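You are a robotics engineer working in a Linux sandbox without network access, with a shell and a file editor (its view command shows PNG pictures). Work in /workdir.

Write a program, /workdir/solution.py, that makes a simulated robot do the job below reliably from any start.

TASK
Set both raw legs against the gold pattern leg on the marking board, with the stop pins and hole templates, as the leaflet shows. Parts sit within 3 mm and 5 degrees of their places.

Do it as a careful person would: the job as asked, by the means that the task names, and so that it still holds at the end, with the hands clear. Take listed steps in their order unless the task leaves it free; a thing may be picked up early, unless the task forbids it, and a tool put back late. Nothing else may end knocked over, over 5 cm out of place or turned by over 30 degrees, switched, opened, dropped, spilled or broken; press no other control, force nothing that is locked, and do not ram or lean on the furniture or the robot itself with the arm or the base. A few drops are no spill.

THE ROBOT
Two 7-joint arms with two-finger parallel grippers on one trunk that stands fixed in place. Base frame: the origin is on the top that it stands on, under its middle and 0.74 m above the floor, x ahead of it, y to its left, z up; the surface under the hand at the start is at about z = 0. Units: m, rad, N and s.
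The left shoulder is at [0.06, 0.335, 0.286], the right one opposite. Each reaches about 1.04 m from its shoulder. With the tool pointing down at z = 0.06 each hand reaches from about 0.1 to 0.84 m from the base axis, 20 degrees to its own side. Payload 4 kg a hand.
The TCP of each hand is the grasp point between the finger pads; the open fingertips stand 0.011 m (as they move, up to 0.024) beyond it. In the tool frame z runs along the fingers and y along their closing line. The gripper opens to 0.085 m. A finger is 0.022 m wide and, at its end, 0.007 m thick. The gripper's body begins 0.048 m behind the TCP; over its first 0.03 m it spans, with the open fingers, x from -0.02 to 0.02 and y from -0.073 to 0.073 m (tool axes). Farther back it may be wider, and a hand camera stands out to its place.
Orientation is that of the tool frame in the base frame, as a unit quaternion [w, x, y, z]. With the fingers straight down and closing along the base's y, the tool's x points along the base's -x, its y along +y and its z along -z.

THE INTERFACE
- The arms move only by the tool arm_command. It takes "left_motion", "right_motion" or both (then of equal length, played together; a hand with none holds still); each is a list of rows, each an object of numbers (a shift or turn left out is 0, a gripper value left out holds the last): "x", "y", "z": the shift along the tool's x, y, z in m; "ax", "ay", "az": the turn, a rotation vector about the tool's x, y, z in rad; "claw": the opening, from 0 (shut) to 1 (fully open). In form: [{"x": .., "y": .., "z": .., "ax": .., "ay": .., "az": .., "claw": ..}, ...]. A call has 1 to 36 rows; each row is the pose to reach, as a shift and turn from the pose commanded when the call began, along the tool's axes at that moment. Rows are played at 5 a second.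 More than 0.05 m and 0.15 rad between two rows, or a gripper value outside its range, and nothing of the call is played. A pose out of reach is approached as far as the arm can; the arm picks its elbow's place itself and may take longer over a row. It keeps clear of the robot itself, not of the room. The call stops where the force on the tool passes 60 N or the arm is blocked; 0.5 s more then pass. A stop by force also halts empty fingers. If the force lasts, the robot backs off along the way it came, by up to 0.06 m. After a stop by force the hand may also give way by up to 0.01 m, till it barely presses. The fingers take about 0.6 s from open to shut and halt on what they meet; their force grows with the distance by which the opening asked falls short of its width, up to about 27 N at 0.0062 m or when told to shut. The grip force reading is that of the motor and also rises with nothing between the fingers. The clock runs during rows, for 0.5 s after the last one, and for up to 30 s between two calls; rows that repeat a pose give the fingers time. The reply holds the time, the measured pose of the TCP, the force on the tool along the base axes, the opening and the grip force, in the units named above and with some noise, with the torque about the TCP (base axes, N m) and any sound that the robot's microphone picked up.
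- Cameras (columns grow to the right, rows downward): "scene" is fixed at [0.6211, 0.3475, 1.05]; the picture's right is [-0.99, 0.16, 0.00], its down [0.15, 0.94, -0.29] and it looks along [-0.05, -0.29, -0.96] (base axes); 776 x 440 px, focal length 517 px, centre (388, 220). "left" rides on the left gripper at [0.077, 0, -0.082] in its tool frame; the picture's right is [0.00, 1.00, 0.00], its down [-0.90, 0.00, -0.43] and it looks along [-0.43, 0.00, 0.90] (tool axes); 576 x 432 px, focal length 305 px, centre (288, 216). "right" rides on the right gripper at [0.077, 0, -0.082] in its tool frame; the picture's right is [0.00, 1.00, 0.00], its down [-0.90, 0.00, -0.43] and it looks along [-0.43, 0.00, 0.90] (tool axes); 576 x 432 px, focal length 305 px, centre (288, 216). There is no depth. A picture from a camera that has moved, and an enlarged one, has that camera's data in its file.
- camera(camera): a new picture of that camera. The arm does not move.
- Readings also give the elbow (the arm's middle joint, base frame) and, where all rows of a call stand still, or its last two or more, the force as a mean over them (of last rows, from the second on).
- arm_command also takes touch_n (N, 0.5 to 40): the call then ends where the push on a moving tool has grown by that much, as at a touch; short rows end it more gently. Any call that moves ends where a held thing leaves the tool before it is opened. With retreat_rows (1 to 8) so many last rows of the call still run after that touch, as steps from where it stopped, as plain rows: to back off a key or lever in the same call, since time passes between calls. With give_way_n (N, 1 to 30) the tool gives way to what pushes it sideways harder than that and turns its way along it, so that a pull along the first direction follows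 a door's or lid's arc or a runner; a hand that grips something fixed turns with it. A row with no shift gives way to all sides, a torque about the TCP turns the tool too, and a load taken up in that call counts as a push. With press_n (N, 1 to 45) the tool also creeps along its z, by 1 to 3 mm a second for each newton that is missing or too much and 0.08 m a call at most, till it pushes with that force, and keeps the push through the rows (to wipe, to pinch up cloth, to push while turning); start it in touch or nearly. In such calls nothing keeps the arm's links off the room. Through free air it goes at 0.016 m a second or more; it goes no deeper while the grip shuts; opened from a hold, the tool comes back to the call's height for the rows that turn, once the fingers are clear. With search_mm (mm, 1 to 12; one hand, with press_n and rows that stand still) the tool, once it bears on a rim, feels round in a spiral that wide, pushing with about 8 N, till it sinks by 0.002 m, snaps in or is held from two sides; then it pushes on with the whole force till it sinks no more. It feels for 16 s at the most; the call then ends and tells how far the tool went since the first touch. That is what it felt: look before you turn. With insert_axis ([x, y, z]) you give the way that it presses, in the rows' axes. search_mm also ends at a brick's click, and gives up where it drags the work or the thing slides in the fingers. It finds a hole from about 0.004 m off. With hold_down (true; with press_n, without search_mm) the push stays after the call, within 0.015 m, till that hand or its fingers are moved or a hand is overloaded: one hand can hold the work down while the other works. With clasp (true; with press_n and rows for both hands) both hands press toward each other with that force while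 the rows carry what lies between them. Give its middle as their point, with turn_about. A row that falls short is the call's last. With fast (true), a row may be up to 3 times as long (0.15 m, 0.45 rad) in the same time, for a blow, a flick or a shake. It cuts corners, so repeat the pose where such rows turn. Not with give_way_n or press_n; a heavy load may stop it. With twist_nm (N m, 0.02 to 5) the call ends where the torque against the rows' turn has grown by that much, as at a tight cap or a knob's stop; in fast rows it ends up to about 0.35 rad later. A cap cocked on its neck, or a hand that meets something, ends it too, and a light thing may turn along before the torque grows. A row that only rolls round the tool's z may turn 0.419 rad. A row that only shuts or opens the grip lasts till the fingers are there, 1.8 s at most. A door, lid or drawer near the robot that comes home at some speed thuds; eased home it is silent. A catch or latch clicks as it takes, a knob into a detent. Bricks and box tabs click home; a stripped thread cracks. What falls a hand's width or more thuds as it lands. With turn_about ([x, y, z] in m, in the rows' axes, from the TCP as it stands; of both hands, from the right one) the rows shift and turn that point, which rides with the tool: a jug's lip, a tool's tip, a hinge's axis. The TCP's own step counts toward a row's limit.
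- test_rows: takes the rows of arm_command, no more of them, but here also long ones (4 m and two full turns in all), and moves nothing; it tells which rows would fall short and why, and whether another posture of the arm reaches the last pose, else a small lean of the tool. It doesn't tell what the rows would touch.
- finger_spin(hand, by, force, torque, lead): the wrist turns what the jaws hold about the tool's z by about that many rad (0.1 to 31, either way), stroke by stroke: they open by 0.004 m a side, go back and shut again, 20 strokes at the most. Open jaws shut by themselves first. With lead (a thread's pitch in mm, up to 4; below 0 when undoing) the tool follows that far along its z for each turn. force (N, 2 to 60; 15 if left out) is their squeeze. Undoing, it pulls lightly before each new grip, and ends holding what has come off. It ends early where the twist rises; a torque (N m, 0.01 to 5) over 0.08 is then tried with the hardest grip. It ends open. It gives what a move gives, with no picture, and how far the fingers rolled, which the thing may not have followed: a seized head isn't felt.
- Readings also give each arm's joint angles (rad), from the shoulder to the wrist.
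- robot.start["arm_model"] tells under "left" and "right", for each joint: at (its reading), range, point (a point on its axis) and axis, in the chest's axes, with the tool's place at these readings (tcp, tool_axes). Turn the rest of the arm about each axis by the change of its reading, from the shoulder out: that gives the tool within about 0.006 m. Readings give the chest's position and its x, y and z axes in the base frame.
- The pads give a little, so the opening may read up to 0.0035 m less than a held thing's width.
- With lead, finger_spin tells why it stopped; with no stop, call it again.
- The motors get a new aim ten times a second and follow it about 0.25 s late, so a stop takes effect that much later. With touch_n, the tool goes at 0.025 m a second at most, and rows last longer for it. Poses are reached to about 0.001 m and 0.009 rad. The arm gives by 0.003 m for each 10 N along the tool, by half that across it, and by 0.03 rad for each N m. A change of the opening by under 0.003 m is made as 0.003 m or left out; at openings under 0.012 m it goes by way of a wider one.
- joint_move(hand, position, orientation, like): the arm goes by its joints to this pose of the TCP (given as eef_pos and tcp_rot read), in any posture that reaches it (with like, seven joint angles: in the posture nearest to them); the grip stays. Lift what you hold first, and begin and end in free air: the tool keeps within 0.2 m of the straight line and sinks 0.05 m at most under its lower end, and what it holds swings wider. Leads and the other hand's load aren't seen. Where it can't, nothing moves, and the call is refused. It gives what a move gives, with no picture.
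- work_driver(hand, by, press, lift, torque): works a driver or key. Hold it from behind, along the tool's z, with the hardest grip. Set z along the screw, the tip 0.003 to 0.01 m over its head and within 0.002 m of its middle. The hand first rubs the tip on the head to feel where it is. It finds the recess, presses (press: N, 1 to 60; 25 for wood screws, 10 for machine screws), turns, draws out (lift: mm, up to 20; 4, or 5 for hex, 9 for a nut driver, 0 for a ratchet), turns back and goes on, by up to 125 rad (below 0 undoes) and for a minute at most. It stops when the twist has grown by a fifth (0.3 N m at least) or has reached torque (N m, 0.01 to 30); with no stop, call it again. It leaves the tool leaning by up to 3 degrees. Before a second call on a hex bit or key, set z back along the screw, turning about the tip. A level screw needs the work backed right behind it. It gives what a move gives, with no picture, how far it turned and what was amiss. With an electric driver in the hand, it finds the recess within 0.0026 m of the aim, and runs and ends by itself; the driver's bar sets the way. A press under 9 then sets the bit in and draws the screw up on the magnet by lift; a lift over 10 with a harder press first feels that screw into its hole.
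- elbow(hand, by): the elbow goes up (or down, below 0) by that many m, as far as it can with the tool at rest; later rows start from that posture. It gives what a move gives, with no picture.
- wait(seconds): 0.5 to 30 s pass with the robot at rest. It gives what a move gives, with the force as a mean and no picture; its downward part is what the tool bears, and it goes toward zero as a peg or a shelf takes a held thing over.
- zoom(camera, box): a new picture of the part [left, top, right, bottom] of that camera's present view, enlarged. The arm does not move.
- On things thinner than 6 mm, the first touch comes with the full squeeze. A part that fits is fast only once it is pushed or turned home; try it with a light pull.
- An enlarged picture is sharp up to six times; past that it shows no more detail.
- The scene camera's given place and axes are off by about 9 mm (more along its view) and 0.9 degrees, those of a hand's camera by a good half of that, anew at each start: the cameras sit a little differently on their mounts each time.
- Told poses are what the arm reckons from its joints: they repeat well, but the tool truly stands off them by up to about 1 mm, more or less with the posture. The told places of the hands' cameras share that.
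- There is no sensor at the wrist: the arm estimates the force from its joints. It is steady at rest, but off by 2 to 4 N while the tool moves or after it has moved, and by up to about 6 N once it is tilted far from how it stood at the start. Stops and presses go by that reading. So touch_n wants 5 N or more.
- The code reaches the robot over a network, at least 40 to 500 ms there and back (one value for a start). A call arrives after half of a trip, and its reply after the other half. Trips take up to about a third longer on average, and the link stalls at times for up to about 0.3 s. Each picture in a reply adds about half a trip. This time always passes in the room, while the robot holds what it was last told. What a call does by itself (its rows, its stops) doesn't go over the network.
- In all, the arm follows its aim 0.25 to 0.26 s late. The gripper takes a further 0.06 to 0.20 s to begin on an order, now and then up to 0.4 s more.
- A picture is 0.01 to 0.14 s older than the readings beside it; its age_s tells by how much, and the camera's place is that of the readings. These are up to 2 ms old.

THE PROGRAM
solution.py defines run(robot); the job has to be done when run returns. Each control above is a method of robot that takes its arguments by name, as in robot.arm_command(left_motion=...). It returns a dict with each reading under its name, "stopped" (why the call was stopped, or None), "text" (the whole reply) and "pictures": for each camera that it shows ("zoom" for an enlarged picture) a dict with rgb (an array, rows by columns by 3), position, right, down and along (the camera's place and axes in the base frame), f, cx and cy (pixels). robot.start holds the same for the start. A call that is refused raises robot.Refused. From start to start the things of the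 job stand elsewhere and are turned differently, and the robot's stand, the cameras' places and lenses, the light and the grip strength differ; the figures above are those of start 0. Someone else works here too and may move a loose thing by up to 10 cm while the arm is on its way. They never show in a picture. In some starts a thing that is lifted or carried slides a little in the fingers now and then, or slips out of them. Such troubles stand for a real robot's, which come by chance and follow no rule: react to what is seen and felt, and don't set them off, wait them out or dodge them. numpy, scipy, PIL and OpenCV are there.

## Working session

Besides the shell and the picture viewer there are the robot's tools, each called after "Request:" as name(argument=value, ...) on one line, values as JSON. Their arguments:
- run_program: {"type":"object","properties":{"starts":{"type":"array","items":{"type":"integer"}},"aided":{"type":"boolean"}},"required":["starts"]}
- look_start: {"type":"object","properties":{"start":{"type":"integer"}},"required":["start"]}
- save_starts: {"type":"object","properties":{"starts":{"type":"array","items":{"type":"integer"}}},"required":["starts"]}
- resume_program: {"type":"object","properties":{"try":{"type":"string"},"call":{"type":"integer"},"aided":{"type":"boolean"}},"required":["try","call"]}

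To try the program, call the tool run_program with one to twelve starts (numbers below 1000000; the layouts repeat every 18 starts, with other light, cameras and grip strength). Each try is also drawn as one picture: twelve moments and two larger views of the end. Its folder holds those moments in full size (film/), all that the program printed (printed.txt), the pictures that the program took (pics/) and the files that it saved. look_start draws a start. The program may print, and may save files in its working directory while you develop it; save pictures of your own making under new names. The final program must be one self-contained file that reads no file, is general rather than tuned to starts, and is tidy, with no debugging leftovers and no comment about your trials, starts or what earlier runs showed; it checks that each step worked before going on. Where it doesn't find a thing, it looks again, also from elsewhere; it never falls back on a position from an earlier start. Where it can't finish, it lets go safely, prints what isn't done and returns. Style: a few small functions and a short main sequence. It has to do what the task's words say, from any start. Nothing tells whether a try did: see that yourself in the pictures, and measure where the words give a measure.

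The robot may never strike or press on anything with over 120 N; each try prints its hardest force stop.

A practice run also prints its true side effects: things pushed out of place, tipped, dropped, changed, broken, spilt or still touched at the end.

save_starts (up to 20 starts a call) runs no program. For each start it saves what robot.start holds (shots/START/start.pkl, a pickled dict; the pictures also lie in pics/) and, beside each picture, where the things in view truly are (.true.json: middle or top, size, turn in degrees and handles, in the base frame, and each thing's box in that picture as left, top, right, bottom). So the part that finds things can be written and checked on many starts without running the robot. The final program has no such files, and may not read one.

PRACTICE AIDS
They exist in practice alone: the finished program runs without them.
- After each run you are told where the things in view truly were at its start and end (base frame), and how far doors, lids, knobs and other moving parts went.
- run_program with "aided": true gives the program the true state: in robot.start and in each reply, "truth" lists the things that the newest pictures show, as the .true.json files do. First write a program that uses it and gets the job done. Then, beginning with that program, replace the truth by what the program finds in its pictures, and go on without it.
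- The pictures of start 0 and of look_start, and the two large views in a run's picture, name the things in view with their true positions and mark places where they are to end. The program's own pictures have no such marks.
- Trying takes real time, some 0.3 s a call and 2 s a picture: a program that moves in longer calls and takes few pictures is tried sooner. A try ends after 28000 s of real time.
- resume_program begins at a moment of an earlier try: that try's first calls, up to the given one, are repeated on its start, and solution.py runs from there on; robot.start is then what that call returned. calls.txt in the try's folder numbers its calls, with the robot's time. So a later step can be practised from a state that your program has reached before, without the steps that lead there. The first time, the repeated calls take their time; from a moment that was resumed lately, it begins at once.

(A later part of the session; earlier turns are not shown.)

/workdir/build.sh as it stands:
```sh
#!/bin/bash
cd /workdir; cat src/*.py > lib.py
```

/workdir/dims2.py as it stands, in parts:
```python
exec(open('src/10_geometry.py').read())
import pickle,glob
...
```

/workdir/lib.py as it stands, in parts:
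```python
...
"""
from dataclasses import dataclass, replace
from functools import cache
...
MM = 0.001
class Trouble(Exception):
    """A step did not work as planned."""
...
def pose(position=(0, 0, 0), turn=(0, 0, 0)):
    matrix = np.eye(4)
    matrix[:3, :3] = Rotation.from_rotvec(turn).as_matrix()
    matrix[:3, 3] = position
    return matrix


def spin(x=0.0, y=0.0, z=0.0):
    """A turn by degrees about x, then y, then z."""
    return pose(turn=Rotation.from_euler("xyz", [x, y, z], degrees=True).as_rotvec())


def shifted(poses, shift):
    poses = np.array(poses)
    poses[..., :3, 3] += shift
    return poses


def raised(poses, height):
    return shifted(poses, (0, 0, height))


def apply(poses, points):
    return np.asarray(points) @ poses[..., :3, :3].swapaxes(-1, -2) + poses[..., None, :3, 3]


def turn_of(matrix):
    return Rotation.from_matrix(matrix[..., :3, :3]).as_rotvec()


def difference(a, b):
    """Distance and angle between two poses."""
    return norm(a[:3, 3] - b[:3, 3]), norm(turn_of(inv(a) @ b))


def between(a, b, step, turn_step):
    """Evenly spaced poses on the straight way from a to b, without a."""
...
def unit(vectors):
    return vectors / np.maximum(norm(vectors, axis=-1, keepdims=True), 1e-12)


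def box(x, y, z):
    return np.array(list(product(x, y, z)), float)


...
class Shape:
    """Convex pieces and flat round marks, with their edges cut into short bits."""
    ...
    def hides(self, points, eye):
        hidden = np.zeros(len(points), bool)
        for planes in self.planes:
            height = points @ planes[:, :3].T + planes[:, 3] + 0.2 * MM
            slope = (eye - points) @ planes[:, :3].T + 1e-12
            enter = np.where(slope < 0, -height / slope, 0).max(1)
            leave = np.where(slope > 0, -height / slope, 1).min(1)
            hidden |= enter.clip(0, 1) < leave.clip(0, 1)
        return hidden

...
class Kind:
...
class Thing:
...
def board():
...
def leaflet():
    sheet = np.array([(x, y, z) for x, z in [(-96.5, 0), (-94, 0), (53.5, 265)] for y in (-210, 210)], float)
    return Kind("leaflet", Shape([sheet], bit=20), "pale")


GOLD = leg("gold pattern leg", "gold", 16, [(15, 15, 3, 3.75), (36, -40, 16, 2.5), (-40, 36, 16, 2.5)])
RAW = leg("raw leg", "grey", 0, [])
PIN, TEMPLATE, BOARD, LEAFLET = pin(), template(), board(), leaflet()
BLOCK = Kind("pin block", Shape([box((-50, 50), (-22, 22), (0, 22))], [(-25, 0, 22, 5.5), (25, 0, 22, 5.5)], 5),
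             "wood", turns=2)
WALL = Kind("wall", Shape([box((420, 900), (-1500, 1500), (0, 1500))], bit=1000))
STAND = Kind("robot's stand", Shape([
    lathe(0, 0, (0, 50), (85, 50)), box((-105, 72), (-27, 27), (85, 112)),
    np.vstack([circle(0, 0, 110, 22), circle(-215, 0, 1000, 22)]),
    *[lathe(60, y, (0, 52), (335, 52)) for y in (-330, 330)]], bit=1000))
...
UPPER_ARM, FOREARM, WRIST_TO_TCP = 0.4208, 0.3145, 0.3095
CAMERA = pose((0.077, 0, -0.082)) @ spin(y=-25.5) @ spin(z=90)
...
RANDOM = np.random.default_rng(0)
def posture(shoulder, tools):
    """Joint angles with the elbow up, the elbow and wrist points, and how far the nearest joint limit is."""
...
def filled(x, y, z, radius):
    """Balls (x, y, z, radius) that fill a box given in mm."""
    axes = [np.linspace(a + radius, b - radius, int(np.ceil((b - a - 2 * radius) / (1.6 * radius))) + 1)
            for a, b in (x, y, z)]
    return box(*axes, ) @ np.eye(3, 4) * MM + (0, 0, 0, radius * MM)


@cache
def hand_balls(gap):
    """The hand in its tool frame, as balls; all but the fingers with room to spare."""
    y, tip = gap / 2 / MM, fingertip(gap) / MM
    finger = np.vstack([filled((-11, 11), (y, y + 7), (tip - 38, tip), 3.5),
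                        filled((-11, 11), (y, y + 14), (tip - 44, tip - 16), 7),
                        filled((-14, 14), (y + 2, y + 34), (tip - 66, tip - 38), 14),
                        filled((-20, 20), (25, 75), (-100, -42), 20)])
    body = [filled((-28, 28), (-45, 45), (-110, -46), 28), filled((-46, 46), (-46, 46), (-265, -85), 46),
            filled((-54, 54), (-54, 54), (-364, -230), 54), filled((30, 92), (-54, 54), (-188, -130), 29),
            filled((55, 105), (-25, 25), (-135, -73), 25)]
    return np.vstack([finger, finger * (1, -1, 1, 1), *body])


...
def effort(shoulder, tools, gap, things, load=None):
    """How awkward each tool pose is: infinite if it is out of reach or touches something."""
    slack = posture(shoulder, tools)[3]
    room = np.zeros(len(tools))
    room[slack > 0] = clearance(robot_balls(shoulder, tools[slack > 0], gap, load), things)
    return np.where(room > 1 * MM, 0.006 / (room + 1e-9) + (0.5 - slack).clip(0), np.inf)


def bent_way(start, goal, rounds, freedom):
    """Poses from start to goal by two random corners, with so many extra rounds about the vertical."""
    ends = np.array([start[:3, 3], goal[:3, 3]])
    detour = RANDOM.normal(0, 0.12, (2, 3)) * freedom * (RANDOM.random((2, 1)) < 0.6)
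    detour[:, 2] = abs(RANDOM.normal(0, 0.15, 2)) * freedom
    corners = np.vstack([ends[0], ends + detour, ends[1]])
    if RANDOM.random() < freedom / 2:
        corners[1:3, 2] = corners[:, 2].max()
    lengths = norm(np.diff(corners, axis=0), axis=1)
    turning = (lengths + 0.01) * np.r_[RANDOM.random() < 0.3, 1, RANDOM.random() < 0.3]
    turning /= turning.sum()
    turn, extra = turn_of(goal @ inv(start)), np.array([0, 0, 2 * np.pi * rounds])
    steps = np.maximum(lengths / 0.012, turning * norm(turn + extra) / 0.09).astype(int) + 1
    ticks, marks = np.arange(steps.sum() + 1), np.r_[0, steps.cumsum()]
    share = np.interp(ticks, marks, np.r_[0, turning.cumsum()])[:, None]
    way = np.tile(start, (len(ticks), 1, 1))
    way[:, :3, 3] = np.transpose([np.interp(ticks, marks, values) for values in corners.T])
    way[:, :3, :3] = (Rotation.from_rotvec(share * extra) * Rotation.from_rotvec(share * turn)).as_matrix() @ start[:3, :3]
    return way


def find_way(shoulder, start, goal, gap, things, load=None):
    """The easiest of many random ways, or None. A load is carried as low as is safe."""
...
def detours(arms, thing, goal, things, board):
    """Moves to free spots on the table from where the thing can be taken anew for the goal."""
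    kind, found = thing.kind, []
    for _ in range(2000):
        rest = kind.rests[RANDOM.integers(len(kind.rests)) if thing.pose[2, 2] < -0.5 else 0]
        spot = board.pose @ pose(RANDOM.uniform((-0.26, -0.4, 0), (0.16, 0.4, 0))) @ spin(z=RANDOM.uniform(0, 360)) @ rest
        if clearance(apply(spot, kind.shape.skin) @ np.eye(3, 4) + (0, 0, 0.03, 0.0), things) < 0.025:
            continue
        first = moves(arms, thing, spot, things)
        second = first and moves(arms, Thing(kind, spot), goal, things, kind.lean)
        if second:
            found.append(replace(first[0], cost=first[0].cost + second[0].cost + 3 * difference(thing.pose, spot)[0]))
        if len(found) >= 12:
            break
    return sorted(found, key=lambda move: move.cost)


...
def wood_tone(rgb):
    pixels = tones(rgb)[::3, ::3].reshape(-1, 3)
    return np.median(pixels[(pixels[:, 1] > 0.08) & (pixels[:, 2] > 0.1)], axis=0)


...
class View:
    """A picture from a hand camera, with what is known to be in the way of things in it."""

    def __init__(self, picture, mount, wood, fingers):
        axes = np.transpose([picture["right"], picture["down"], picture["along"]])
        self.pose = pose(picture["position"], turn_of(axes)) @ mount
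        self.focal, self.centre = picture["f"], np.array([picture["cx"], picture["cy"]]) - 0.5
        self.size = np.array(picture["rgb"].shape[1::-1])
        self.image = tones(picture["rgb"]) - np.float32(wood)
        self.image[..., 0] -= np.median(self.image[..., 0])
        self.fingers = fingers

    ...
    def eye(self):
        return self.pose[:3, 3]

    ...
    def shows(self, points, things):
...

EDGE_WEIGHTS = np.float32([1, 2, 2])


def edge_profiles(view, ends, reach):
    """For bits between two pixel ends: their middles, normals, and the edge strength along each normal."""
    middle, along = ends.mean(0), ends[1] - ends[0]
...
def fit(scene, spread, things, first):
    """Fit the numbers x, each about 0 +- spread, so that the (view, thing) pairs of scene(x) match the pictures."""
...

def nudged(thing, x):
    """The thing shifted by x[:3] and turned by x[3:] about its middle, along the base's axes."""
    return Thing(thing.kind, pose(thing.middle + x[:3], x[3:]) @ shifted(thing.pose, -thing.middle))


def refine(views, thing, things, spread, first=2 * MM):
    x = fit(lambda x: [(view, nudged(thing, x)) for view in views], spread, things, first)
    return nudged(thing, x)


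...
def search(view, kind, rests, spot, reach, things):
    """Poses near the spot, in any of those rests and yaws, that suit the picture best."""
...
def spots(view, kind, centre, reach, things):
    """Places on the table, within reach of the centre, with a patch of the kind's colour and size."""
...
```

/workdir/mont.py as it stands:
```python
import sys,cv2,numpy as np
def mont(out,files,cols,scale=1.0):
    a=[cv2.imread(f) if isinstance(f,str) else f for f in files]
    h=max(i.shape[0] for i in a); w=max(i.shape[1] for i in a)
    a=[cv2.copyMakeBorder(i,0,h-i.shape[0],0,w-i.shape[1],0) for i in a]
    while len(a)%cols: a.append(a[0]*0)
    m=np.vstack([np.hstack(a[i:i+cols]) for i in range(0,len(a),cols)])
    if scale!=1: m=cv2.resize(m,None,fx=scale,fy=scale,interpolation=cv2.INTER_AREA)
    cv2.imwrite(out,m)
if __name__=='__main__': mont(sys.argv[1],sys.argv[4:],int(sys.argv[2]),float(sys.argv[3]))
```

View /workdir/v/a.png

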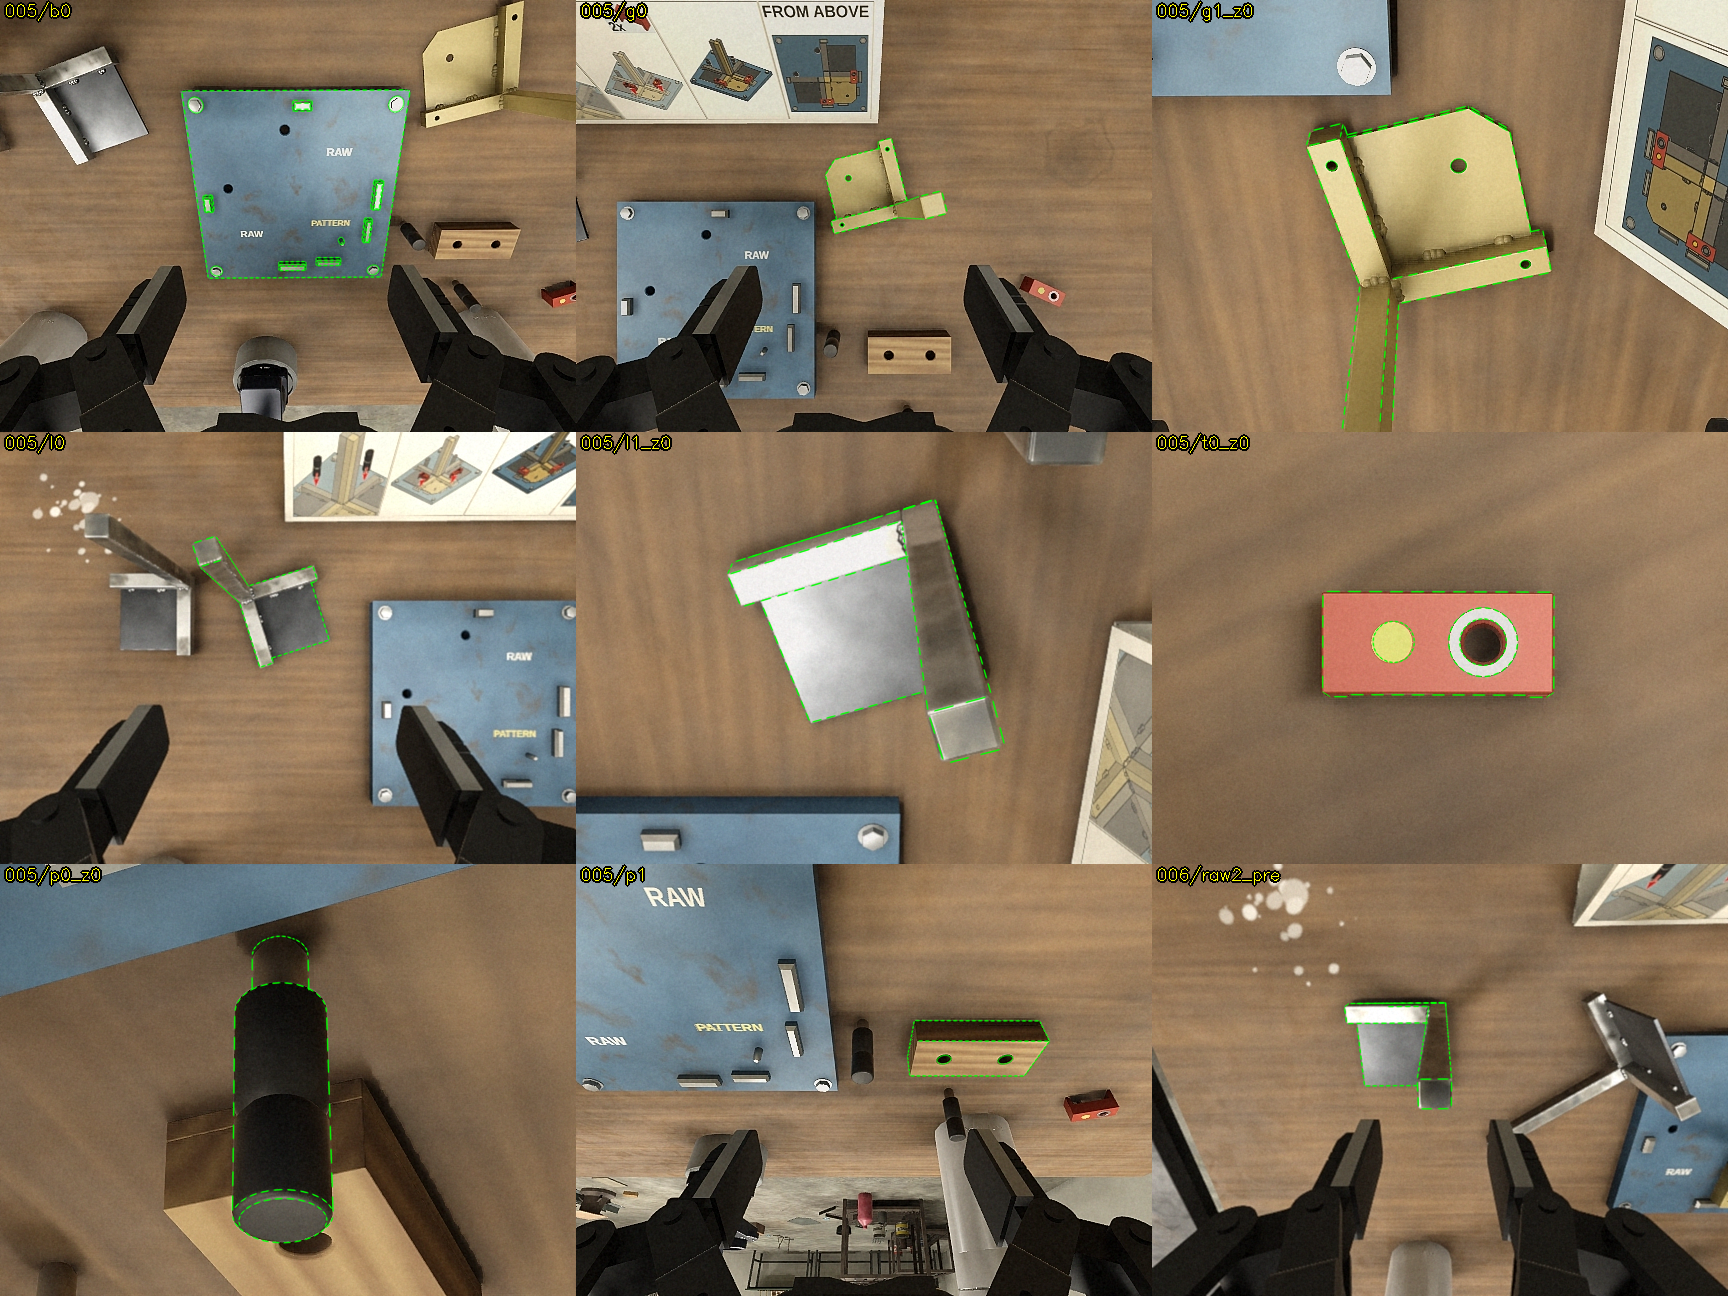

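```bash
cd /workdir && python3 - <<'E'
def sub(f,a,b):
    s=open(f).read(); assert a in s,(f,a); open(f,'w').write(s.replace(a,b))
sub('src/10_geometry.py','planes[:, 3] + 0.2 * MM','planes[:, 3] + MM')
sub('src/20_things.py','[(-96.5, 0), (-94, 0), (53.5, 265)]','[(-96.5, 0), (96.5, 0), (53.5, 265)]')
sub('src/30_planning.py','turning * norm(turn + extra) / 0.09','turning * norm(turn + extra) / 0.065')
sub('src/30_planning.py','box(*axes, )','box(*axes)')
sub('src/30_planning.py','''@cache
def hand_balls(gap):
    """The hand in its tool frame, as balls; all but the fingers with room to spare."""
''','''def finger_balls(gap):
''')
sub('src/30_planning.py','''    body = [filled((-28''','''    return np.vstack([finger, finger * (1, -1, 1, 1)])


@cache
def hand_balls(gap):
    """The hand in its tool frame, as balls; all but the fingers with room to spare."""
    body = [filled((-28''')
sub('src/30_planning.py','np.vstack([finger, finger * (1, -1, 1, 1), *body])','np.vstack([finger_balls(gap), *body])')
sub('src/30_planning.py','if thing.pose[2, 2] < -0.5 else 0]','if thing.pose[2, 2] < 0.5 else 0]')
sub('src/40_vision.py','''def nudged(thing, x):
    """The thing shifted by x[:3] and turned by x[3:] about its middle, along the base's axes."""
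    return Thing(thing.kind, pose(thing.middle + x[:3], x[3:]) @ shifted(thing.pose, -thing.middle))


def refine(views, thing, things, spread, first=2 * MM):
    x = fit(lambda x: [(view, nudged(thing, x)) for view in views], spread, things, first)
    return nudged(thing, x)
''','''def refine(views, thing, things, spread, first=2 * MM, frame=None):
    """The thing, shifted and turned to suit the pictures; the spread is along and about the frame's axes."""
    frame = pose(thing.middle) if frame is None else frame

    def nudged(x):
        return Thing(thing.kind, frame @ pose(x[:3], x[3:]) @ inv(frame) @ thing.pose)

    return nudged(fit(lambda x: [(view, nudged(x)) for view in views], spread, things, first))
''')
sub('src/40_vision.py','''EDGE_WEIGHTS = np.float32([1, 2, 2])
''','''EDGE_WEIGHTS = np.float32([1, 2, 2])
RESTING = (0.01, 0.01, 1e-5, 1e-5, 1e-5, 0.2)
BOLTED = (0.001, 0.001, 0.0005, 0.002, 0.002, 0.003)
HELD = (0.004, 0.0007, 0.004, 0.015, 0.08, 0.03)
''')
sub('src/40_vision.py','''    def __init__(self, picture, mount, wood, fingers):
        axes = np.transpose([picture["right"], picture["down"], picture["along"]])
        self.pose = pose(picture["position"], turn_of(axes)) @ mount
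''','''    def __init__(self, picture, mount, wood, fingers):
        axes = np.transpose([picture["right"], picture["down"], picture["along"]])
        self.told = pose(picture["position"], turn_of(axes))
        self.pose = self.told @ mount
''')
E
cat > src/50_arm.py <<'E'


# ---------------------------------------------------------------- one arm

class Arm:
    def __init__(self, robot, side):
        self.robot, self.side = robot, side
        points = np.array(robot.start["arm_model"][side]["point"]) + robot.start["chest position"]
        self.shoulder = np.r_[points[0, :2], points[1, 2]]
        self.mount, self.wood = np.eye(4), wood_tone(robot.start["pictures"][side]["rgb"])
        self.parked = False
        self.read(robot.start)

    def read(self, reply):
        """Take in the readings; tell whether the call ran to its end."""
        turn = Rotation.from_quat(np.roll(reply[f"{self.side}_tcp_rot"], -1)).as_rotvec()
        self.tool = pose(reply[f"{self.side}_eef_pos"], turn)
        self.gap, self.elbow = reply[f"{self.side}_finger_gap"], np.array(reply[f"{self.side}_elbow"])
        return not reply.get("stopped")

    def follow(self, way, **options):
        """Go through the poses; tell whether nothing stopped the hand."""
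        self.parked = False
        for first in range(0, len(way), 22):
            steps = inv(self.tool) @ way[first:first + 22]
            rows = [dict(zip(("x", "y", "z", "ax", "ay", "az"), map(float, np.r_[step[:3, 3], turn_of(step)])))
                    for step in steps]
            if not self.read(self.robot.arm_command(**{f"{self.side}_motion": rows}, **options)):
                return False
        return True

    def slide(self, goal, step=0.01, **options):
        return self.follow(between(self.tool, goal, step, 0.05), **options)

    def set_gap(self, gap):
        rows = [{"claw": float(np.clip(gap / 0.085, 0, 1))}] * 3
        self.read(self.robot.arm_command(**{f"{self.side}_motion": rows}))

    def straighten(self):
        """Bring the arm, in free air, into the posture that the plans count on."""
        signs = (-1, 1, 1, 1, 1, 1, 1) if self.side == "left" else (1, 1, -1, 1, -1, 1, -1)
        like = (posture(self.shoulder, self.tool[None])[0][0] * signs).clip(-3, 3)
        turn = np.roll(Rotation.from_matrix(self.tool[:3, :3]).as_quat(), 1)
        with suppress(self.robot.Refused):
            self.read(self.robot.joint_move(hand=self.side, position=self.tool[:3, 3].tolist(),
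                                            orientation=turn.tolist(), like=like.tolist()))

    def body(self):
        """The arm where it is now, as something for the other arm to keep clear of."""
        wrist = apply(self.tool, (0, 0, -WRIST_TO_TCP))[0]
        cube = box(*[(-0.05, 0.05)] * 3)
        links = [np.vstack([a + cube, b + cube]) for a, b in [(self.shoulder, self.elbow), (self.elbow, wrist)]]
        hand = apply(self.tool, box((-0.05, 0.1), (-0.075, 0.075), (-0.36, 0.025)))
        return Thing(Kind("arm", Shape([piece / MM for piece in links + [hand]], bit=1000)), np.eye(4))

    def view_of(self, picture):
        balls = finger_balls(self.gap)
        return View(picture, self.mount, self.wood, np.c_[apply(self.tool, balls[:, :3]), balls[:, 3]])

    def picture(self):
        return self.view_of(self.robot.camera(camera=self.side)["pictures"][self.side])

    def close_up(self, view, points):
        """An enlarged picture of those points of the view."""
        pixels = view.pixels(points).clip(0, view.size)
        low, high = pixels.min(0), pixels.max(0)
        half = view.size / 2 * np.clip(((high - low + 16) / view.size).max(), 1 / 6, 1)
        middle = ((low + high) / 2).clip(half, view.size - half)
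        frame = np.r_[middle - half, middle + half].round().astype(int).tolist()
        return self.view_of(self.robot.zoom(camera=self.side, box=frame)["pictures"]["zoom"])
E
cat > src/60_bench.py <<'E'


# ---------------------------------------------------------------- finding things

WANTED = {LEAFLET: 1, GOLD: 1, RAW: 2, BLOCK: 1, TEMPLATE: 2, PIN: 2}
SURE = 0.45


def outline_box(thing, spare=0.0):
    corners = apply(thing.pose, thing.kind.shape.corners)
    return np.vstack([corners - spare, corners + spare * np.array([1, 1, 0]), corners + (spare, -spare, 0),
                      corners + (-spare, spare, 0)])


class Bench:
    """The two arms and what is known of the things around them."""

    def __init__(self, robot):
        self.arms = [Arm(robot, "left"), Arm(robot, "right")]
        self.things = [Thing(STAND, np.eye(4))]
        self.board = None
        self.seated = {}

    def besides(self, *things):
        return [thing for thing in self.things if thing not in things]

    def other(self, arm):
        return self.arms[arm is self.arms[0]]

    def travel(self, arm, goal, held=None):
        """Move the hand, with what it holds, clear of everything."""
        load = held and Thing(held.kind, inv(arm.tool) @ held.pose)
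        things = self.besides(held) + [self.other(arm).body()]
        way = find_way(arm.shoulder, arm.tool, goal, arm.gap, things, load)
        if way is None:
            raise Trouble("there is no free way")
        arrived = arm.follow(way[:0:-2][::-1])
        if held:
            held.pose = arm.tool @ load.pose
        if not arrived or difference(arm.tool, goal)[0] > 0.01:
            raise Trouble("the arm did not get there")
        if norm(arm.elbow - posture(arm.shoulder, arm.tool[None])[1][0]) > 0.04:
            arm.read(arm.robot.elbow(hand=arm.side, by=0.1))

    def park(self, arm):
        """Fold the arm up, as far to its own side as there is room."""
        if not arm.parked:
            headings = np.sign(arm.shoulder[1]) * np.arange(90, -1, -15)
            tools = np.array([pose(arm.shoulder) @ spin(z=turn) @ pose((0.2, 0, 0.17)) @ spin(x=180) for turn in headings])
            self.travel(arm, tools[np.isfinite(effort(arm.shoulder, tools, 0.085, self.things)).argmax()])
            arm.parked = True

    def look_at(self, point, arms=None, side=None, distance=0.45):
        """Bring a camera high over the point, if wished from that side; return its arm."""
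        turns = np.array([spin(180, tilt, yaw) for tilt, yaw in product(range(-30, 61, 15), range(0, 360, 20))])
        cameras = turns @ CAMERA
        sights = cameras[:, :3, 2]
        lengths = np.maximum(distance, 0.43 / -np.minimum(sights[:, 2], -0.1))
        tools = shifted(turns, point - lengths[:, None] * sights - cameras[:, :3, 3])
        wish = unit(np.r_[(0, 0) if side is None else -0.6 * np.array([np.cos(side), np.sin(side)]), -1])
        best = []
        for arm in arms or self.arms:
            costs = effort(arm.shoulder, tools, 0.085, self.things) + 3 * norm(sights - wish, axis=1)
            costs += norm(tools[:, :3, 3] - arm.shoulder, axis=1) + 0.15 * norm(turn_of(inv(arm.tool) @ tools), axis=1)
            best.append((costs.min(), arm, tools[costs.argmin()]))
        cost, arm, tool = min(best, key=lambda entry: entry[0])
        if np.isinf(cost):
            raise Trouble("no camera gets a view")
        if self.board:
            self.park(self.other(arm))
        self.travel(arm, tool)
        return arm

    def identify(self, arm, view, kind, spot, rests):
        """The thing of that kind near the spot, or None."""
        reach = 0.012 + kind.shape.radius / 3
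        guess = Thing(kind, pose(spot * (1, 1, 0)))
        close = arm.close_up(view, outline_box(guess, reach + 0.01))
        candidates, step = search(close, kind, rests, spot, reach, self.things)
        fitted = [refine([close], thing, self.things, RESTING, step) for thing in candidates]
        marks = [quality(close, thing, self.things) for thing in fitted]
        return fitted[np.argmax(marks)] if marks and max(marks) > SURE else None

    def missing(self, kind):
        return WANTED[kind] - sum(thing.kind is kind for thing in self.things)

    def detect(self, arm, centre):
        """Add the missing things that the arm's camera shows around the centre."""
        view = arm.picture()
        for kind in filter(self.missing, WANTED):
            places = [(spot, kind.rests) for spot in spots(view, kind, centre, 0.4, self.things) if self.on_bench(kind, spot)]
            if kind is PIN:
                places = [(hole, [pose((0, 0, 0.008))]) for block in self.things if block.kind is BLOCK
                          for hole in apply(block.pose, [(-0.025, 0, 0.03), (0.025, 0, 0.03)])] + places
            for spot, rests in places[:7]:
                if self.missing(kind) and view.shows(spot[None], self.things)[0]:
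                    thing = self.identify(arm, view, kind, spot, rests)
                    if thing and all(norm(thing.middle - other.middle) > 0.012 for other in self.things):
                        self.things.append(thing)

    def on_bench(self, kind, spot):
        x, y, _ = apply(inv(self.board.pose), spot)[0]
        return (0.15 < x < 0.45 if kind is LEAFLET else -0.33 < x < 0.3) and abs(y) < 0.58

    def find_board(self):
        for arm in self.arms:
            arm.slide(raised(arm.tool, max(0.37 - arm.tool[2, 3], 0)), 0.025)
            arm.straighten()
        arm = self.arms[0]
        for x, y in [(0.35, 0.05), (0.45, 0.1), (0.3, 0.2), (0.35, -0.05)]:
            view = arm.picture()
            for spot in spots(view, BOARD, np.array([0.4, 0, 0]), 0.5, self.things)[:2]:
                self.board = self.identify(arm, view, BOARD, spot, BOARD.rests)
                if self.board:
                    self.things += [self.board, Thing(WALL, self.board.pose)]
                    return
            self.look_at(np.array([x, y, 0]), [arm])
        raise Trouble("the marking board is not to be seen")

    def calibrate(self, arm):
        """Learn from pictures of the board, taken from three sides, how the camera sits on the hand."""
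        views, first = [], self.board.pose
        toward = np.arctan2(*(arm.shoulder - self.board.middle)[1::-1])
        for side in (-1.6, 0, 1.6):
            self.look_at(self.board.middle, [arm], toward + side)
            view = arm.picture()
            arm.wood = arm.wood + wood_shift(view, self.board)
            views.append(arm.close_up(view, outline_box(self.board, 0.01)))

        def scene(x):
            for view in views:
                view.pose = view.told @ pose(x[:3], x[3:6])
            return [(view, Thing(BOARD, first @ pose((x[6], x[7], 0), (0, 0, x[8])))) for view in views]

        x = fit(scene, [0.004, 0.004, 0.007, 0.01, 0.01, 0.01, 0.01, 0.01, 0.02], self.besides(self.board), 8 * MM)
        arm.mount, self.board.pose = pose(x[:3], x[3:6]), scene(x)[0][1].pose

    def survey(self):
        """Look over the bench, from ever other sides, until every thing is found."""
        for turn, (x, y) in enumerate(2 * [(0.15, 0), (0, -0.3), (0, 0.3), (-0.15, -0.2), (0.05, -0.45), (-0.1, 0.2), (0.1, 0.4)]):
            if not any(map(self.missing, WANTED)):
                return
            centre = apply(self.board.pose, (x, y, 0))[0]
            with suppress(Trouble):
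                self.detect(self.look_at(centre, side=None if turn < 3 else RANDOM.uniform(0, 7)), centre)
E
sed -i 's/            arm.wood = arm.wood + wood_shift(view, self.board)\n//' src/60_bench.py; sed -i '/wood_shift/d' src/60_bench.py
sed -i 's/^from dataclasses/from contextlib import suppress\nfrom dataclasses/' src/10_geometry.py
cat > devhook.py <<'E'


# ==== DEV
import pickle as _pk, time as _time
_n=[0]
_vi=View.__init__
def _init(self,picture,mount,wood,fingers):
    _vi(self,picture,mount,wood,fingers); _n[0]+=1; self.n=_n[0]; self.rgb=picture['rgb']
    cv2.imwrite('p%03d.jpg'%self.n,picture['rgb'][:,:,::-1],[1,93])
    _pk.dump(dict(pic={k:v for k,v in picture.items() if k!='rgb'},mount=mount,wood=wood,fingers=fingers,things=[(t.kind.name,t.pose) for t in _B[0].things] if _B else []),open('p%03d.pk'%self.n,'wb'))
View.__init__=_init
_B=[]
_bi=Bench.__init__
def _binit(self,robot): _bi(self,robot); _B.append(self)
Bench.__init__=_binit
def _desc(th):
    p=th.pose; return '%s %s yaw %.1f tilt %.1f'%(th.kind.name,(th.middle*1000).round(1),np.degrees(np.arctan2(p[1,0],p[0,0])),np.degrees(np.arccos(min(1,p[2,2]))))
_q=quality; _Q=[]
def quality(view,thing,things):
    q=_q(view,thing,things); _Q.append((q,view.n,thing)); return q
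_id=Bench.identify
def _ident(self,arm,view,kind,spot,rests):
    _Q.clear(); r=_id(self,arm,view,kind,spot,rests)
    b=max(_Q,key=lambda e:e[0]) if _Q else None
    print('  identify',kind.name,(spot*1000).round(),'p%d/%d'%(view.n,_n[0]),'OK' if r else 'no',b and ('%.2f'%b[0],_desc(b[2])),np.round(sorted([e[0] for e in _Q])[::-1],2)); return r
Bench.identify=_ident
_tr=Bench.travel
def _travel(self,arm,goal,held=None):
    t=_time.process_time()
    try: _tr(self,arm,goal,held)
    except Trouble as e: print('  travel trouble',arm.side,e,(goal[:3,3]*1000).round(),(arm.tool[:3,3]*1000).round(),arm.last['text'][:300]); raise
    print('  travel',arm.side,(goal[:3,3]*1000).round(),'tilt %.0f'%np.degrees(np.arccos(min(1,-goal[2,2]))),'err %.1fmm %.1fmrad'%tuple(np.array(difference(arm.tool,goal))*1000),'elbow %.0f'%(1000*norm(arm.elbow-posture(arm.shoulder,arm.tool[None])[1][0])),'t',arm.last['time'],'cpu %.1f'%(_time.process_time()-t))
Bench.travel=_travel
_rd=Arm.read
def _read(self,reply): self.last=reply; return _rd(self,reply)
Arm.read=_read
_cal=Bench.calibrate
def _calib(self,arm):
    _cal(self,arm); print('calib',arm.side,(arm.mount[:3,3]*1000).round(1),(turn_of(arm.mount)*1000).round(1),_desc(self.board),'wood',arm.wood.round(2))
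Bench.calibrate=_calib
np.set_printoptions(precision=3,suppress=True,linewidth=200)
E
cat > exp_survey.py <<'E'

def run(robot):
    bench=Bench(robot)
    bench.find_board()
    for arm in bench.arms: bench.calibrate(arm)
    bench.survey()
    for t in bench.things[1:]: print(_desc(t))
    arm=bench.arms[0]
    print(robot.test_rows(left_motion=[{'x':0.0,'z':-0.05},{'x':0.8},{'x':0.1}]))
E
./build.sh; cat lib.py devhook.py exp_survey.py > solution.py; python3 -c "import solution"
```

```text
(no output)
```

Request:
run_program(starts=[7,0])

```text
start 7: the program ran to its end; ended at 122 s after 75 calls; force stops 0; side effects: none; picture: runs/010_start7/film.png
truly, at the start (base frame, m): gold pattern leg middle [0.434, -0.224, 0.089], turned 14.0 degrees; raw leg middle [0.397, 0.175, 0.089], turned -163.0 degrees; stop pin middle [0.25, -0.189, 0.028], turned 111.0 degrees; hole template middle [0.139, -0.434, 0.011], turned 23.0 degrees; raw leg middle [0.4, 0.337, 0.089], turned 89.0 degrees; stop pin middle [0.154, -0.279, 0.028], turned -127.0 degrees; hole template middle [0.304, -0.445, 0.011], turned -24.0 degrees; leaflet middle [0.61, -0.033, 0.133], turned -90.0 degrees
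truly, at the end (base frame, m): gold pattern leg middle [0.434, -0.224, 0.089], turned 14.0 degrees; raw leg middle [0.397, 0.175, 0.089], turned -163.0 degrees; stop pin middle [0.25, -0.189, 0.028], turned 111.0 degrees; hole template middle [0.139, -0.434, 0.011], turned 23.0 degrees; raw leg middle [0.4, 0.337, 0.089], turned 89.0 degrees; stop pin middle [0.154, -0.279, 0.028], turned -127.0 degrees; hole template middle [0.304, -0.445, 0.011], turned -24.0 degrees

  identify stop pin [ 230. -303.   30.] p33/35 no ('0.12', 'stop pin [ 235.2 -302.7   36. ] yaw -0.0 tilt 0.0') [0.12 0.11 0.11 0.11 0.06]
  identify stop pin [ 230. -253.   30.] p33/36 no ('0.13', 'stop pin [ 237.1 -259.    36. ] yaw 28.6 tilt 0.0') [0.13 0.13 0.13 0.13 0.13]
  identify stop pin [ -10. -230.   15.] p33/37 no ('0.14', 'stop pin [   3.9 -251.5    8. ] yaw -86.2 tilt 90.0') [0.14 0.12 0.   0.   0.   0.  ]
  identify stop pin [  77. -143.   15.] p33/38 no ('0.39', 'stop pin [  89.  -133.9    8. ] yaw -149.2 tilt 90.0') [0.39 0.39 0.32 0.27 0.26 0.25]
  identify stop pin [ 113. -122.   15.] p33/39 no ('0.32', 'stop pin [ 121.8 -108.     8. ] yaw 46.8 tilt 90.0') [0.32 0.32 0.3  0.26 0.23 0.22]
  identify stop pin [170. -86.  15.] p33/40 no ('0.00', 'stop pin [189.6 -74.6   8. ] yaw 8.0 tilt 90.0') [0. 0. 0. 0. 0. 0.]
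  identify stop pin [ 251. -188.   15.] p33/41 OK ('0.69', 'stop pin [ 250.7 -189.5   28. ] yaw 20.5 tilt 0.0') [0.69 0.69 0.68 0.68 0.67 0.28]
  travel right [  60. -530.  456.] tilt 0 err 0.7mm 7.2mrad elbow 59 t 110.6 cpu 0.2
  travel left [264. 202. 339.] tilt 30 err 0.7mm 8.4mrad elbow 76 t 119.6 cpu 0.2
  identify stop pin [ 462. -104.   15.] p42/43 no ('0.00', 'stop pin [441.9 -99.8   8. ] yaw 34.3 tilt 90.0') [0. 0. 0. 0. 0. 0.]
  identify stop pin [ 96. 259.  15.] p42/44 no ('0.39', 'stop pin [ 88.9 245.3   8. ] yaw 83.9 tilt 90.0') [0.39 0.34 0.34 0.33 0.31 0.31]
  identify stop pin [ 90. 235.  15.] p42/45 OK ('0.47', 'stop pin [ 86.6 237.4   8. ] yaw 92.9 tilt 90.0') [0.47 0.44 0.35 0.34 0.33 0.3 ]
marking board [294.5 -45.6  13. ] yaw -0.0 tilt 0.0
wall [954.1 -50.3 750. ] yaw -0.2 tilt 0.0
leaflet [610.  -31.4 132.5] yaw 0.0 tilt 0.0
gold pattern leg [ 433.5 -223.3   89. ] yaw 13.8 tilt 0.0
raw leg [561.7   0.3  89. ] yaw 0.0 tilt 0.0
raw leg [ 561.8 -117.6   48. ] yaw 0.0 tilt 90.0
pin block [ 230.2 -278.2   11. ] yaw 89.8 tilt 0.0
hole template [ 303.8 -444.1   11. ] yaw -24.2 tilt 0.0
hole template [ 139.5 -433.9   11. ] yaw 22.3 tilt 0.0
stop pin [ 250.7 -189.5   28. ] yaw 20.5 tilt 0.0
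stop pin [ 86.6 237.4   8. ] yaw 92.9 tilt 90.0
{'stopped': None, 'text': 'left hand would fall short: row 2, 3 (row 2: joint 6 at its end (1 is at the shoulder); short by 0.236 m and 0.0 rad; another posture of the arm reaches the last pose)', 'left hand would fall short': 'row 2, 3 (row 2: joint 6 at its end (1 is at the shoulder); short by 0.236 m and 0.0 rad; another posture of the arm reaches the last pose)', 'pictures': {}}

start 0: the program crashed; ended at 11 s after 6 calls; force stops 0; side effects: none; picture: runs/010_start0/film.png
truly, at the start (base frame, m): gold pattern leg middle [0.347, -0.12, 0.089], turned 76.0 degrees; raw leg middle [0.805, -0.06, 0.089], turned 178.0 degrees; stop pin middle [0.444, 0.151, 0.028], turned -88.0 degrees; hole template middle [0.368, 0.289, 0.011], turned 71.0 degrees; raw leg middle [0.965, -0.093, 0.089], turned -127.0 degrees; stop pin middle [0.332, 0.189, 0.028], turned 48.0 degrees; hole template middle [0.204, 0.074, 0.011], turned -106.0 degrees; leaflet middle [0.589, -0.311, 0.133], turned 178.0 degrees; pin block middle [0.32, 0.07, 0.011], turned 180.0 degrees
truly, at the end (base frame, m): gold pattern leg middle [0.347, -0.12, 0.089], turned 76.0 degrees; raw leg middle [0.805, -0.06, 0.089], turned 178.0 degrees; stop pin middle [0.444, 0.151, 0.028], turned -88.0 degrees; hole template middle [0.368, 0.289, 0.011], turned 71.0 degrees; raw leg middle [0.965, -0.093, 0.089], turned -127.0 degrees; stop pin middle [0.332, 0.189, 0.028], turned 48.0 degrees; hole template middle [0.204, 0.074, 0.011], turned -106.0 degrees; leaflet middle [0.589, -0.311, 0.133], turned 178.0 degrees; pin block middle [0.32, 0.07, 0.011], turned 180.0 degrees
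  identify marking board [562.   7.  13.] p1/2 OK ('0.52', 'marking board [555.1  10.3  13. ] yaw -90.7 tilt 0.0') [0.52 0.52 0.33 0.32 0.31 0.29]
  travel trouble right there is no free way [  60. -530.  456.] [ 427. -170.  370.] time: 9.4
left_eef_pos: [0.4351, 0.1477, 0.3709]
left_tcp_rot: [0.0, 0.001, 1.0, -0.001]
left_force: [0.4, -1.2, 0.0]
left_moment: [0.24, 0.0, -0.03]
left_finger_gap: 0.0853
left_grasp_force: 0.1
left_joint angles: [0.419, 0.248, -0.04, 1.365, 0.009, 1.527, 2.684]
left_elbow: [0.157, 0.2929, 0.6941]
Traceback (most recent call last):
  File "solution.py", line 916, in run
    for arm in bench.arms: bench.calibrate(arm)
                           ~~~~~~~~~~~~~~~^^^^^
  File "solution.py", line 909, in _calib
    _cal(self,arm); print('calib',arm.side,(arm.mount[:3,3]*1000).round(1),(turn_of(arm.mount)*1000).round(1),_desc(self.board),'wood',arm.wood.round(2))
    ~~~~^^^^^^^^^^
  File "solution.py", line 851, in calibrate
    self.look_at(self.board.middle, [arm], toward + side)
    ~~~~~~~~~~~~^^^^^^^^^^^^^^^^^^^^^^^^^^^^^^^^^^^^^^^^^
  File "solution.py", line 796, in look_at
    self.park(self.other(arm))
    ~~~~~~~~~^^^^^^^^^^^^^^^^^
  File "solution.py", line 776, in park
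    self.travel(arm, tools[np.isfinite(effort(arm.shoulder, tools, 0.085, self.things)).argmax()])
    ~~~~~~~~~~~^^^^^^^^^^^^^^^^^^^^^^^^^^^^^^^^^^^^^^^^^^^^^^^^^^^^^^^^^^^^^^^^^^^^^^^^^^^^^^^^^^^
  File "solution.py", line 900, in _travel
    try: _tr(self,arm,goal,held)
         ~~~^^^^^^^^^^^^^^^^^^^^
  File "solution.py", line 762, in travel
    raise Trouble("there is no free way")
<run_path>.Trouble: there is no free way
```

```bash
cd /workdir && wc -l lib.py && head -50 runs/010_start7/printed.txt | cut -c1-170; grep -n -i -A3 elbow runs/010_start7/calls.txt | head -20; python3 mont.py v/a.png 4 0.75 runs/010_start7/p0{03,05,07,09,11,13,15,33,38,42,44,45}.jpg
```

```text
870 lib.py
  identify marking board [717. 162.  13.] p1/2 no ('0.13', 'marking board [781.8 161.6  13. ] yaw -7.0 tilt 0.0') [0.13 0.11 0.1  0.1  0.1  0.08]
  travel left [380. 103. 339.] tilt 30 err 0.7mm 4.8mrad elbow 1 t 11.1 cpu 0.1
  identify marking board [294. -50.  13.] p3/4 OK ('0.50', 'marking board [294.1 -48.   13. ] yaw -0.2 tilt 0.0') [0.5  0.5  0.32 0.28 0.28 0.28]
  travel right [  60. -530.  456.] tilt 0 err 1.8mm 6.6mrad elbow 53 t 18.2 cpu 0.2
  travel left [392.  34. 361.] tilt 0 err 0.3mm 8.6mrad elbow 11 t 23.5 cpu 0.3
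  travel left [272.  78. 361.] tilt 0 err 0.7mm 7.6mrad elbow 3 t 26.4 cpu 0.2
  travel left [174. -92. 361.] tilt 0 err 0.7mm 6.6mrad elbow 36 t 35.5 cpu 0.4
calib left [4.1 0.9 7.8] [ 0.9 -7.1 -5.9] marking board [296.1 -44.2  13. ] yaw 0.2 tilt 0.0 wood [4.63 0.22 0.29]
  travel left [ 60. 530. 456.] tilt 0 err 0.9mm 8.7mrad elbow 60 t 49.5 cpu 0.2
  travel right [198.  38. 361.] tilt 0 err 1.8mm 9.0mrad elbow 28 t 62.0 cpu 0.2
  travel right [176. -88. 361.] tilt 0 err 0.4mm 7.8mrad elbow 10 t 64.8 cpu 0.1
  travel right [ 394. -126.  361.] tilt 0 err 0.6mm 6.6mrad elbow 2 t 73.5 cpu 0.4
calib right [-1.2  4.2 -7.2] [6.7 7.  4.7] marking board [294.5 -45.6  13. ] yaw -0.0 tilt 0.0 wood [4.66 0.21 0.3 ]
  travel right [387. -25. 339.] tilt 30 err 0.5mm 6.9mrad elbow 14 t 75.8 cpu 0.1
  identify leaflet [599.  20.  15.] p17/18 OK ('0.78', 'leaflet [610.  -31.4 132.5] yaw 0.0 tilt 0.0') [0.78 0.78 0.78 0.49 0.38 0.3 ]
  identify gold pattern leg [ 436. -222.   15.] p17/19 OK ('0.78', 'gold pattern leg [ 433.5 -223.3   89. ] yaw 13.8 tilt 0.0') [0.78 0.77 0.77 0.62 0.3  0.3 ]
  identify raw leg [399. 347.  15.] p17/20 no ('0.35', 'raw leg [367.8 338.   89. ] yaw 179.0 tilt 0.0') [0.35 0.   0.   0.   0.   0.  ]
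  identify raw leg [166.   2.  15.] p17/21 no ('0.20', 'raw leg [203.6  48.5  48. ] yaw 160.6 tilt 90.0') [0.2  0.09 0.   0.   0.   0.  ]
  identify raw leg [520. -26.  15.] p17/22 OK ('0.59', 'raw leg [561.7   0.3  89. ] yaw 0.0 tilt 0.0') [0.59 0.48 0.47 0.44 0.44 0.  ]
  identify raw leg [ 520. -157.   15.] p17/23 OK ('0.49', 'raw leg [ 561.8 -117.6   48. ] yaw 0.0 tilt 90.0') [0.49 0.48 0.48 0.42 0.   0.  ]
  identify pin block [ 226. -283.   11.] p17/24 OK ('0.86', 'pin block [ 230.2 -278.2   11. ] yaw 89.8 tilt 0.0') [0.86 0.86 0.41 0.4  0.32 0.32]
  identify hole template [ 311. -434.   11.] p17/25 OK ('0.86', 'hole template [ 303.8 -444.1   11. ] yaw -24.2 tilt 0.0') [0.86 0.51 0.51 0.49 0.43 0.43]
  identify stop pin [ 230. -303.   30.] p17/26 no ('0.07', 'stop pin [ 246.7 -282.1   36. ] yaw 7.8 tilt 0.0') [0.07 0.07 0.06 0.05 0.05]
  identify stop pin [ 230. -253.   30.] p17/27 no ('0.09', 'stop pin [ 248.8 -235.5   36. ] yaw 21.4 tilt 0.0') [0.09 0.08 0.07 0.07 0.04]
  identify stop pin [281. 229.  15.] p17/28 no ('0.00', 'stop pin [304.2 211.2   8. ] yaw -55.8 tilt 90.0') [0. 0. 0. 0. 0. 0.]
  identify stop pin [209. 130.  15.] p17/29 no ('0.42', 'stop pin [201.7 117.6   8. ] yaw 79.8 tilt 90.0') [0.42 0.41 0.36 0.31 0.29 0.28]
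  identify stop pin [191.  85.  15.] p17/30 no ('0.33', 'stop pin [182.3  81.6   8. ] yaw -123.3 tilt 90.0') [0.33 0.31 0.27 0.26 0.25 0.2 ]
  identify stop pin [164.  10.  15.] p17/31 no ('0.39', 'stop pin [153.6 -12.6   8. ] yaw 87.0 tilt 90.0') [0.39 0.29 0.29 0.27 0.25 0.2 ]
  identify stop pin [ 140. -152.   15.] p17/32 no ('0.05', 'stop pin [ 162.1 -164.7    8. ] yaw 1.0 tilt 90.0') [0.05 0.01 0.01 0.   0.   0.  ]
  travel right [ 264. -293.  339.] tilt 30 err 0.6mm 7.2mrad elbow 6 t 94.6 cpu 0.3
  identify hole template [ 137. -425.   11.] p33/34 OK ('0.91', 'hole template [ 139.5 -433.9   11. ] yaw 22.3 tilt 0.0') [0.91 0.9  0.9  0.76 0.76 0.55]
  identify stop pin [ 230. -303.   30.] p33/35 no ('0.12', 'stop pin [ 235.2 -302.7   36. ] yaw -0.0 tilt 0.0') [0.12 0.11 0.11 0.11 0.06]
  identify stop pin [ 230. -253.   30.] p33/36 no ('0.13', 'stop pin [ 237.1 -259.    36. ] yaw 28.6 tilt 0.0') [0.13 0.13 0.13 0.13 0.13]
  identify stop pin [ -10. -230.   15.] p33/37 no ('0.14', 'stop pin [   3.9 -251.5    8. ] yaw -86.2 tilt 90.0') [0.14 0.12 0.   0.   0.   0.  ]
  identify stop pin [  77. -143.   15.] p33/38 no ('0.39', 'stop pin [  89.  -133.9    8. ] yaw -149.2 tilt 90.0') [0.39 0.39 0.32 0.27 0.26 0.25]
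  identify stop pin [ 113. -122.   15.] p33/39 no ('0.32', 'stop pin [ 121.8 -108.     8. ] yaw 46.8 tilt 90.0') [0.32 0.32 0.3  0.26 0.23 0.22]
  identify stop pin [170. -86.  15.] p33/40 no ('0.00', 'stop pin [189.6 -74.6   8. ] yaw 8.0 tilt 90.0') [0. 0. 0. 0. 0. 0.]
  identify stop pin [ 251. -188.   15.] p33/41 OK ('0.69', 'stop pin [ 250.7 -189.5   28. ] yaw 20.5 tilt 0.0') [0.69 0.69 0.68 0.68 0.67 0.28]
  travel right [  60. -530.  456.] tilt 0 err 0.7mm 7.2mrad elbow 59 t 110.6 cpu 0.2
  travel left [264. 202. 339.] tilt 30 err 0.7mm 8.4mrad elbow 76 t 119.6 cpu 0.2
  identify stop pin [ 462. -104.   15.] p42/43 no ('0.00', 'stop pin [441.9 -99.8   8. ] yaw 34.3 tilt 90.0') [0. 0. 0. 0. 0. 0.]
  identify stop pin [ 96. 259.  15.] p42/44 no ('0.39', 'stop pin [ 88.9 245.3   8. ] yaw 83.9 tilt 90.0') [0.39 0.34 0.34 0.33 0.31 0.31]
  identify stop pin [ 90. 235.  15.] p42/45 OK ('0.47', 'stop pin [ 86.6 237.4   8. ] yaw 92.9 tilt 90.0') [0.47 0.44 0.35 0.34 0.33 0.3 ]
marking board [294.5 -45.6  13. ] yaw -0.0 tilt 0.0
wall [954.1 -50.3 750. ] yaw -0.2 tilt 0.0
leaflet [610.  -31.4 132.5] yaw 0.0 tilt 0.0
gold pattern leg [ 433.5 -223.3   89. ] yaw 13.8 tilt 0.0
raw leg [561.7   0.3  89. ] yaw 0.0 tilt 0.0
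raw leg [ 561.8 -117.6   48. ] yaw 0.0 tilt 90.0
pin block [ 230.2 -278.2   11. ] yaw 89.8 tilt 0.0
11:11 18.2 s elbow
12-12 23.5 s arm_command
13-13 23.6 s camera
14-14 23.7 s zoom
--
25:25 49.5 s elbow
26-26 54.9 s arm_command
27-27 59.4 s arm_command
28:28 62.0 s elbow
29-29 62.1 s camera
30-30 62.2 s zoom
31-31 64.8 s arm_command
--
67:67 110.6 s elbow
68-68 115.7 s arm_command
69-69 117.3 s arm_command
70:70 119.6 s elbow
71-71 119.7 s camera
72-72 119.9 s zoom
73-73 120.6 s zoom
```

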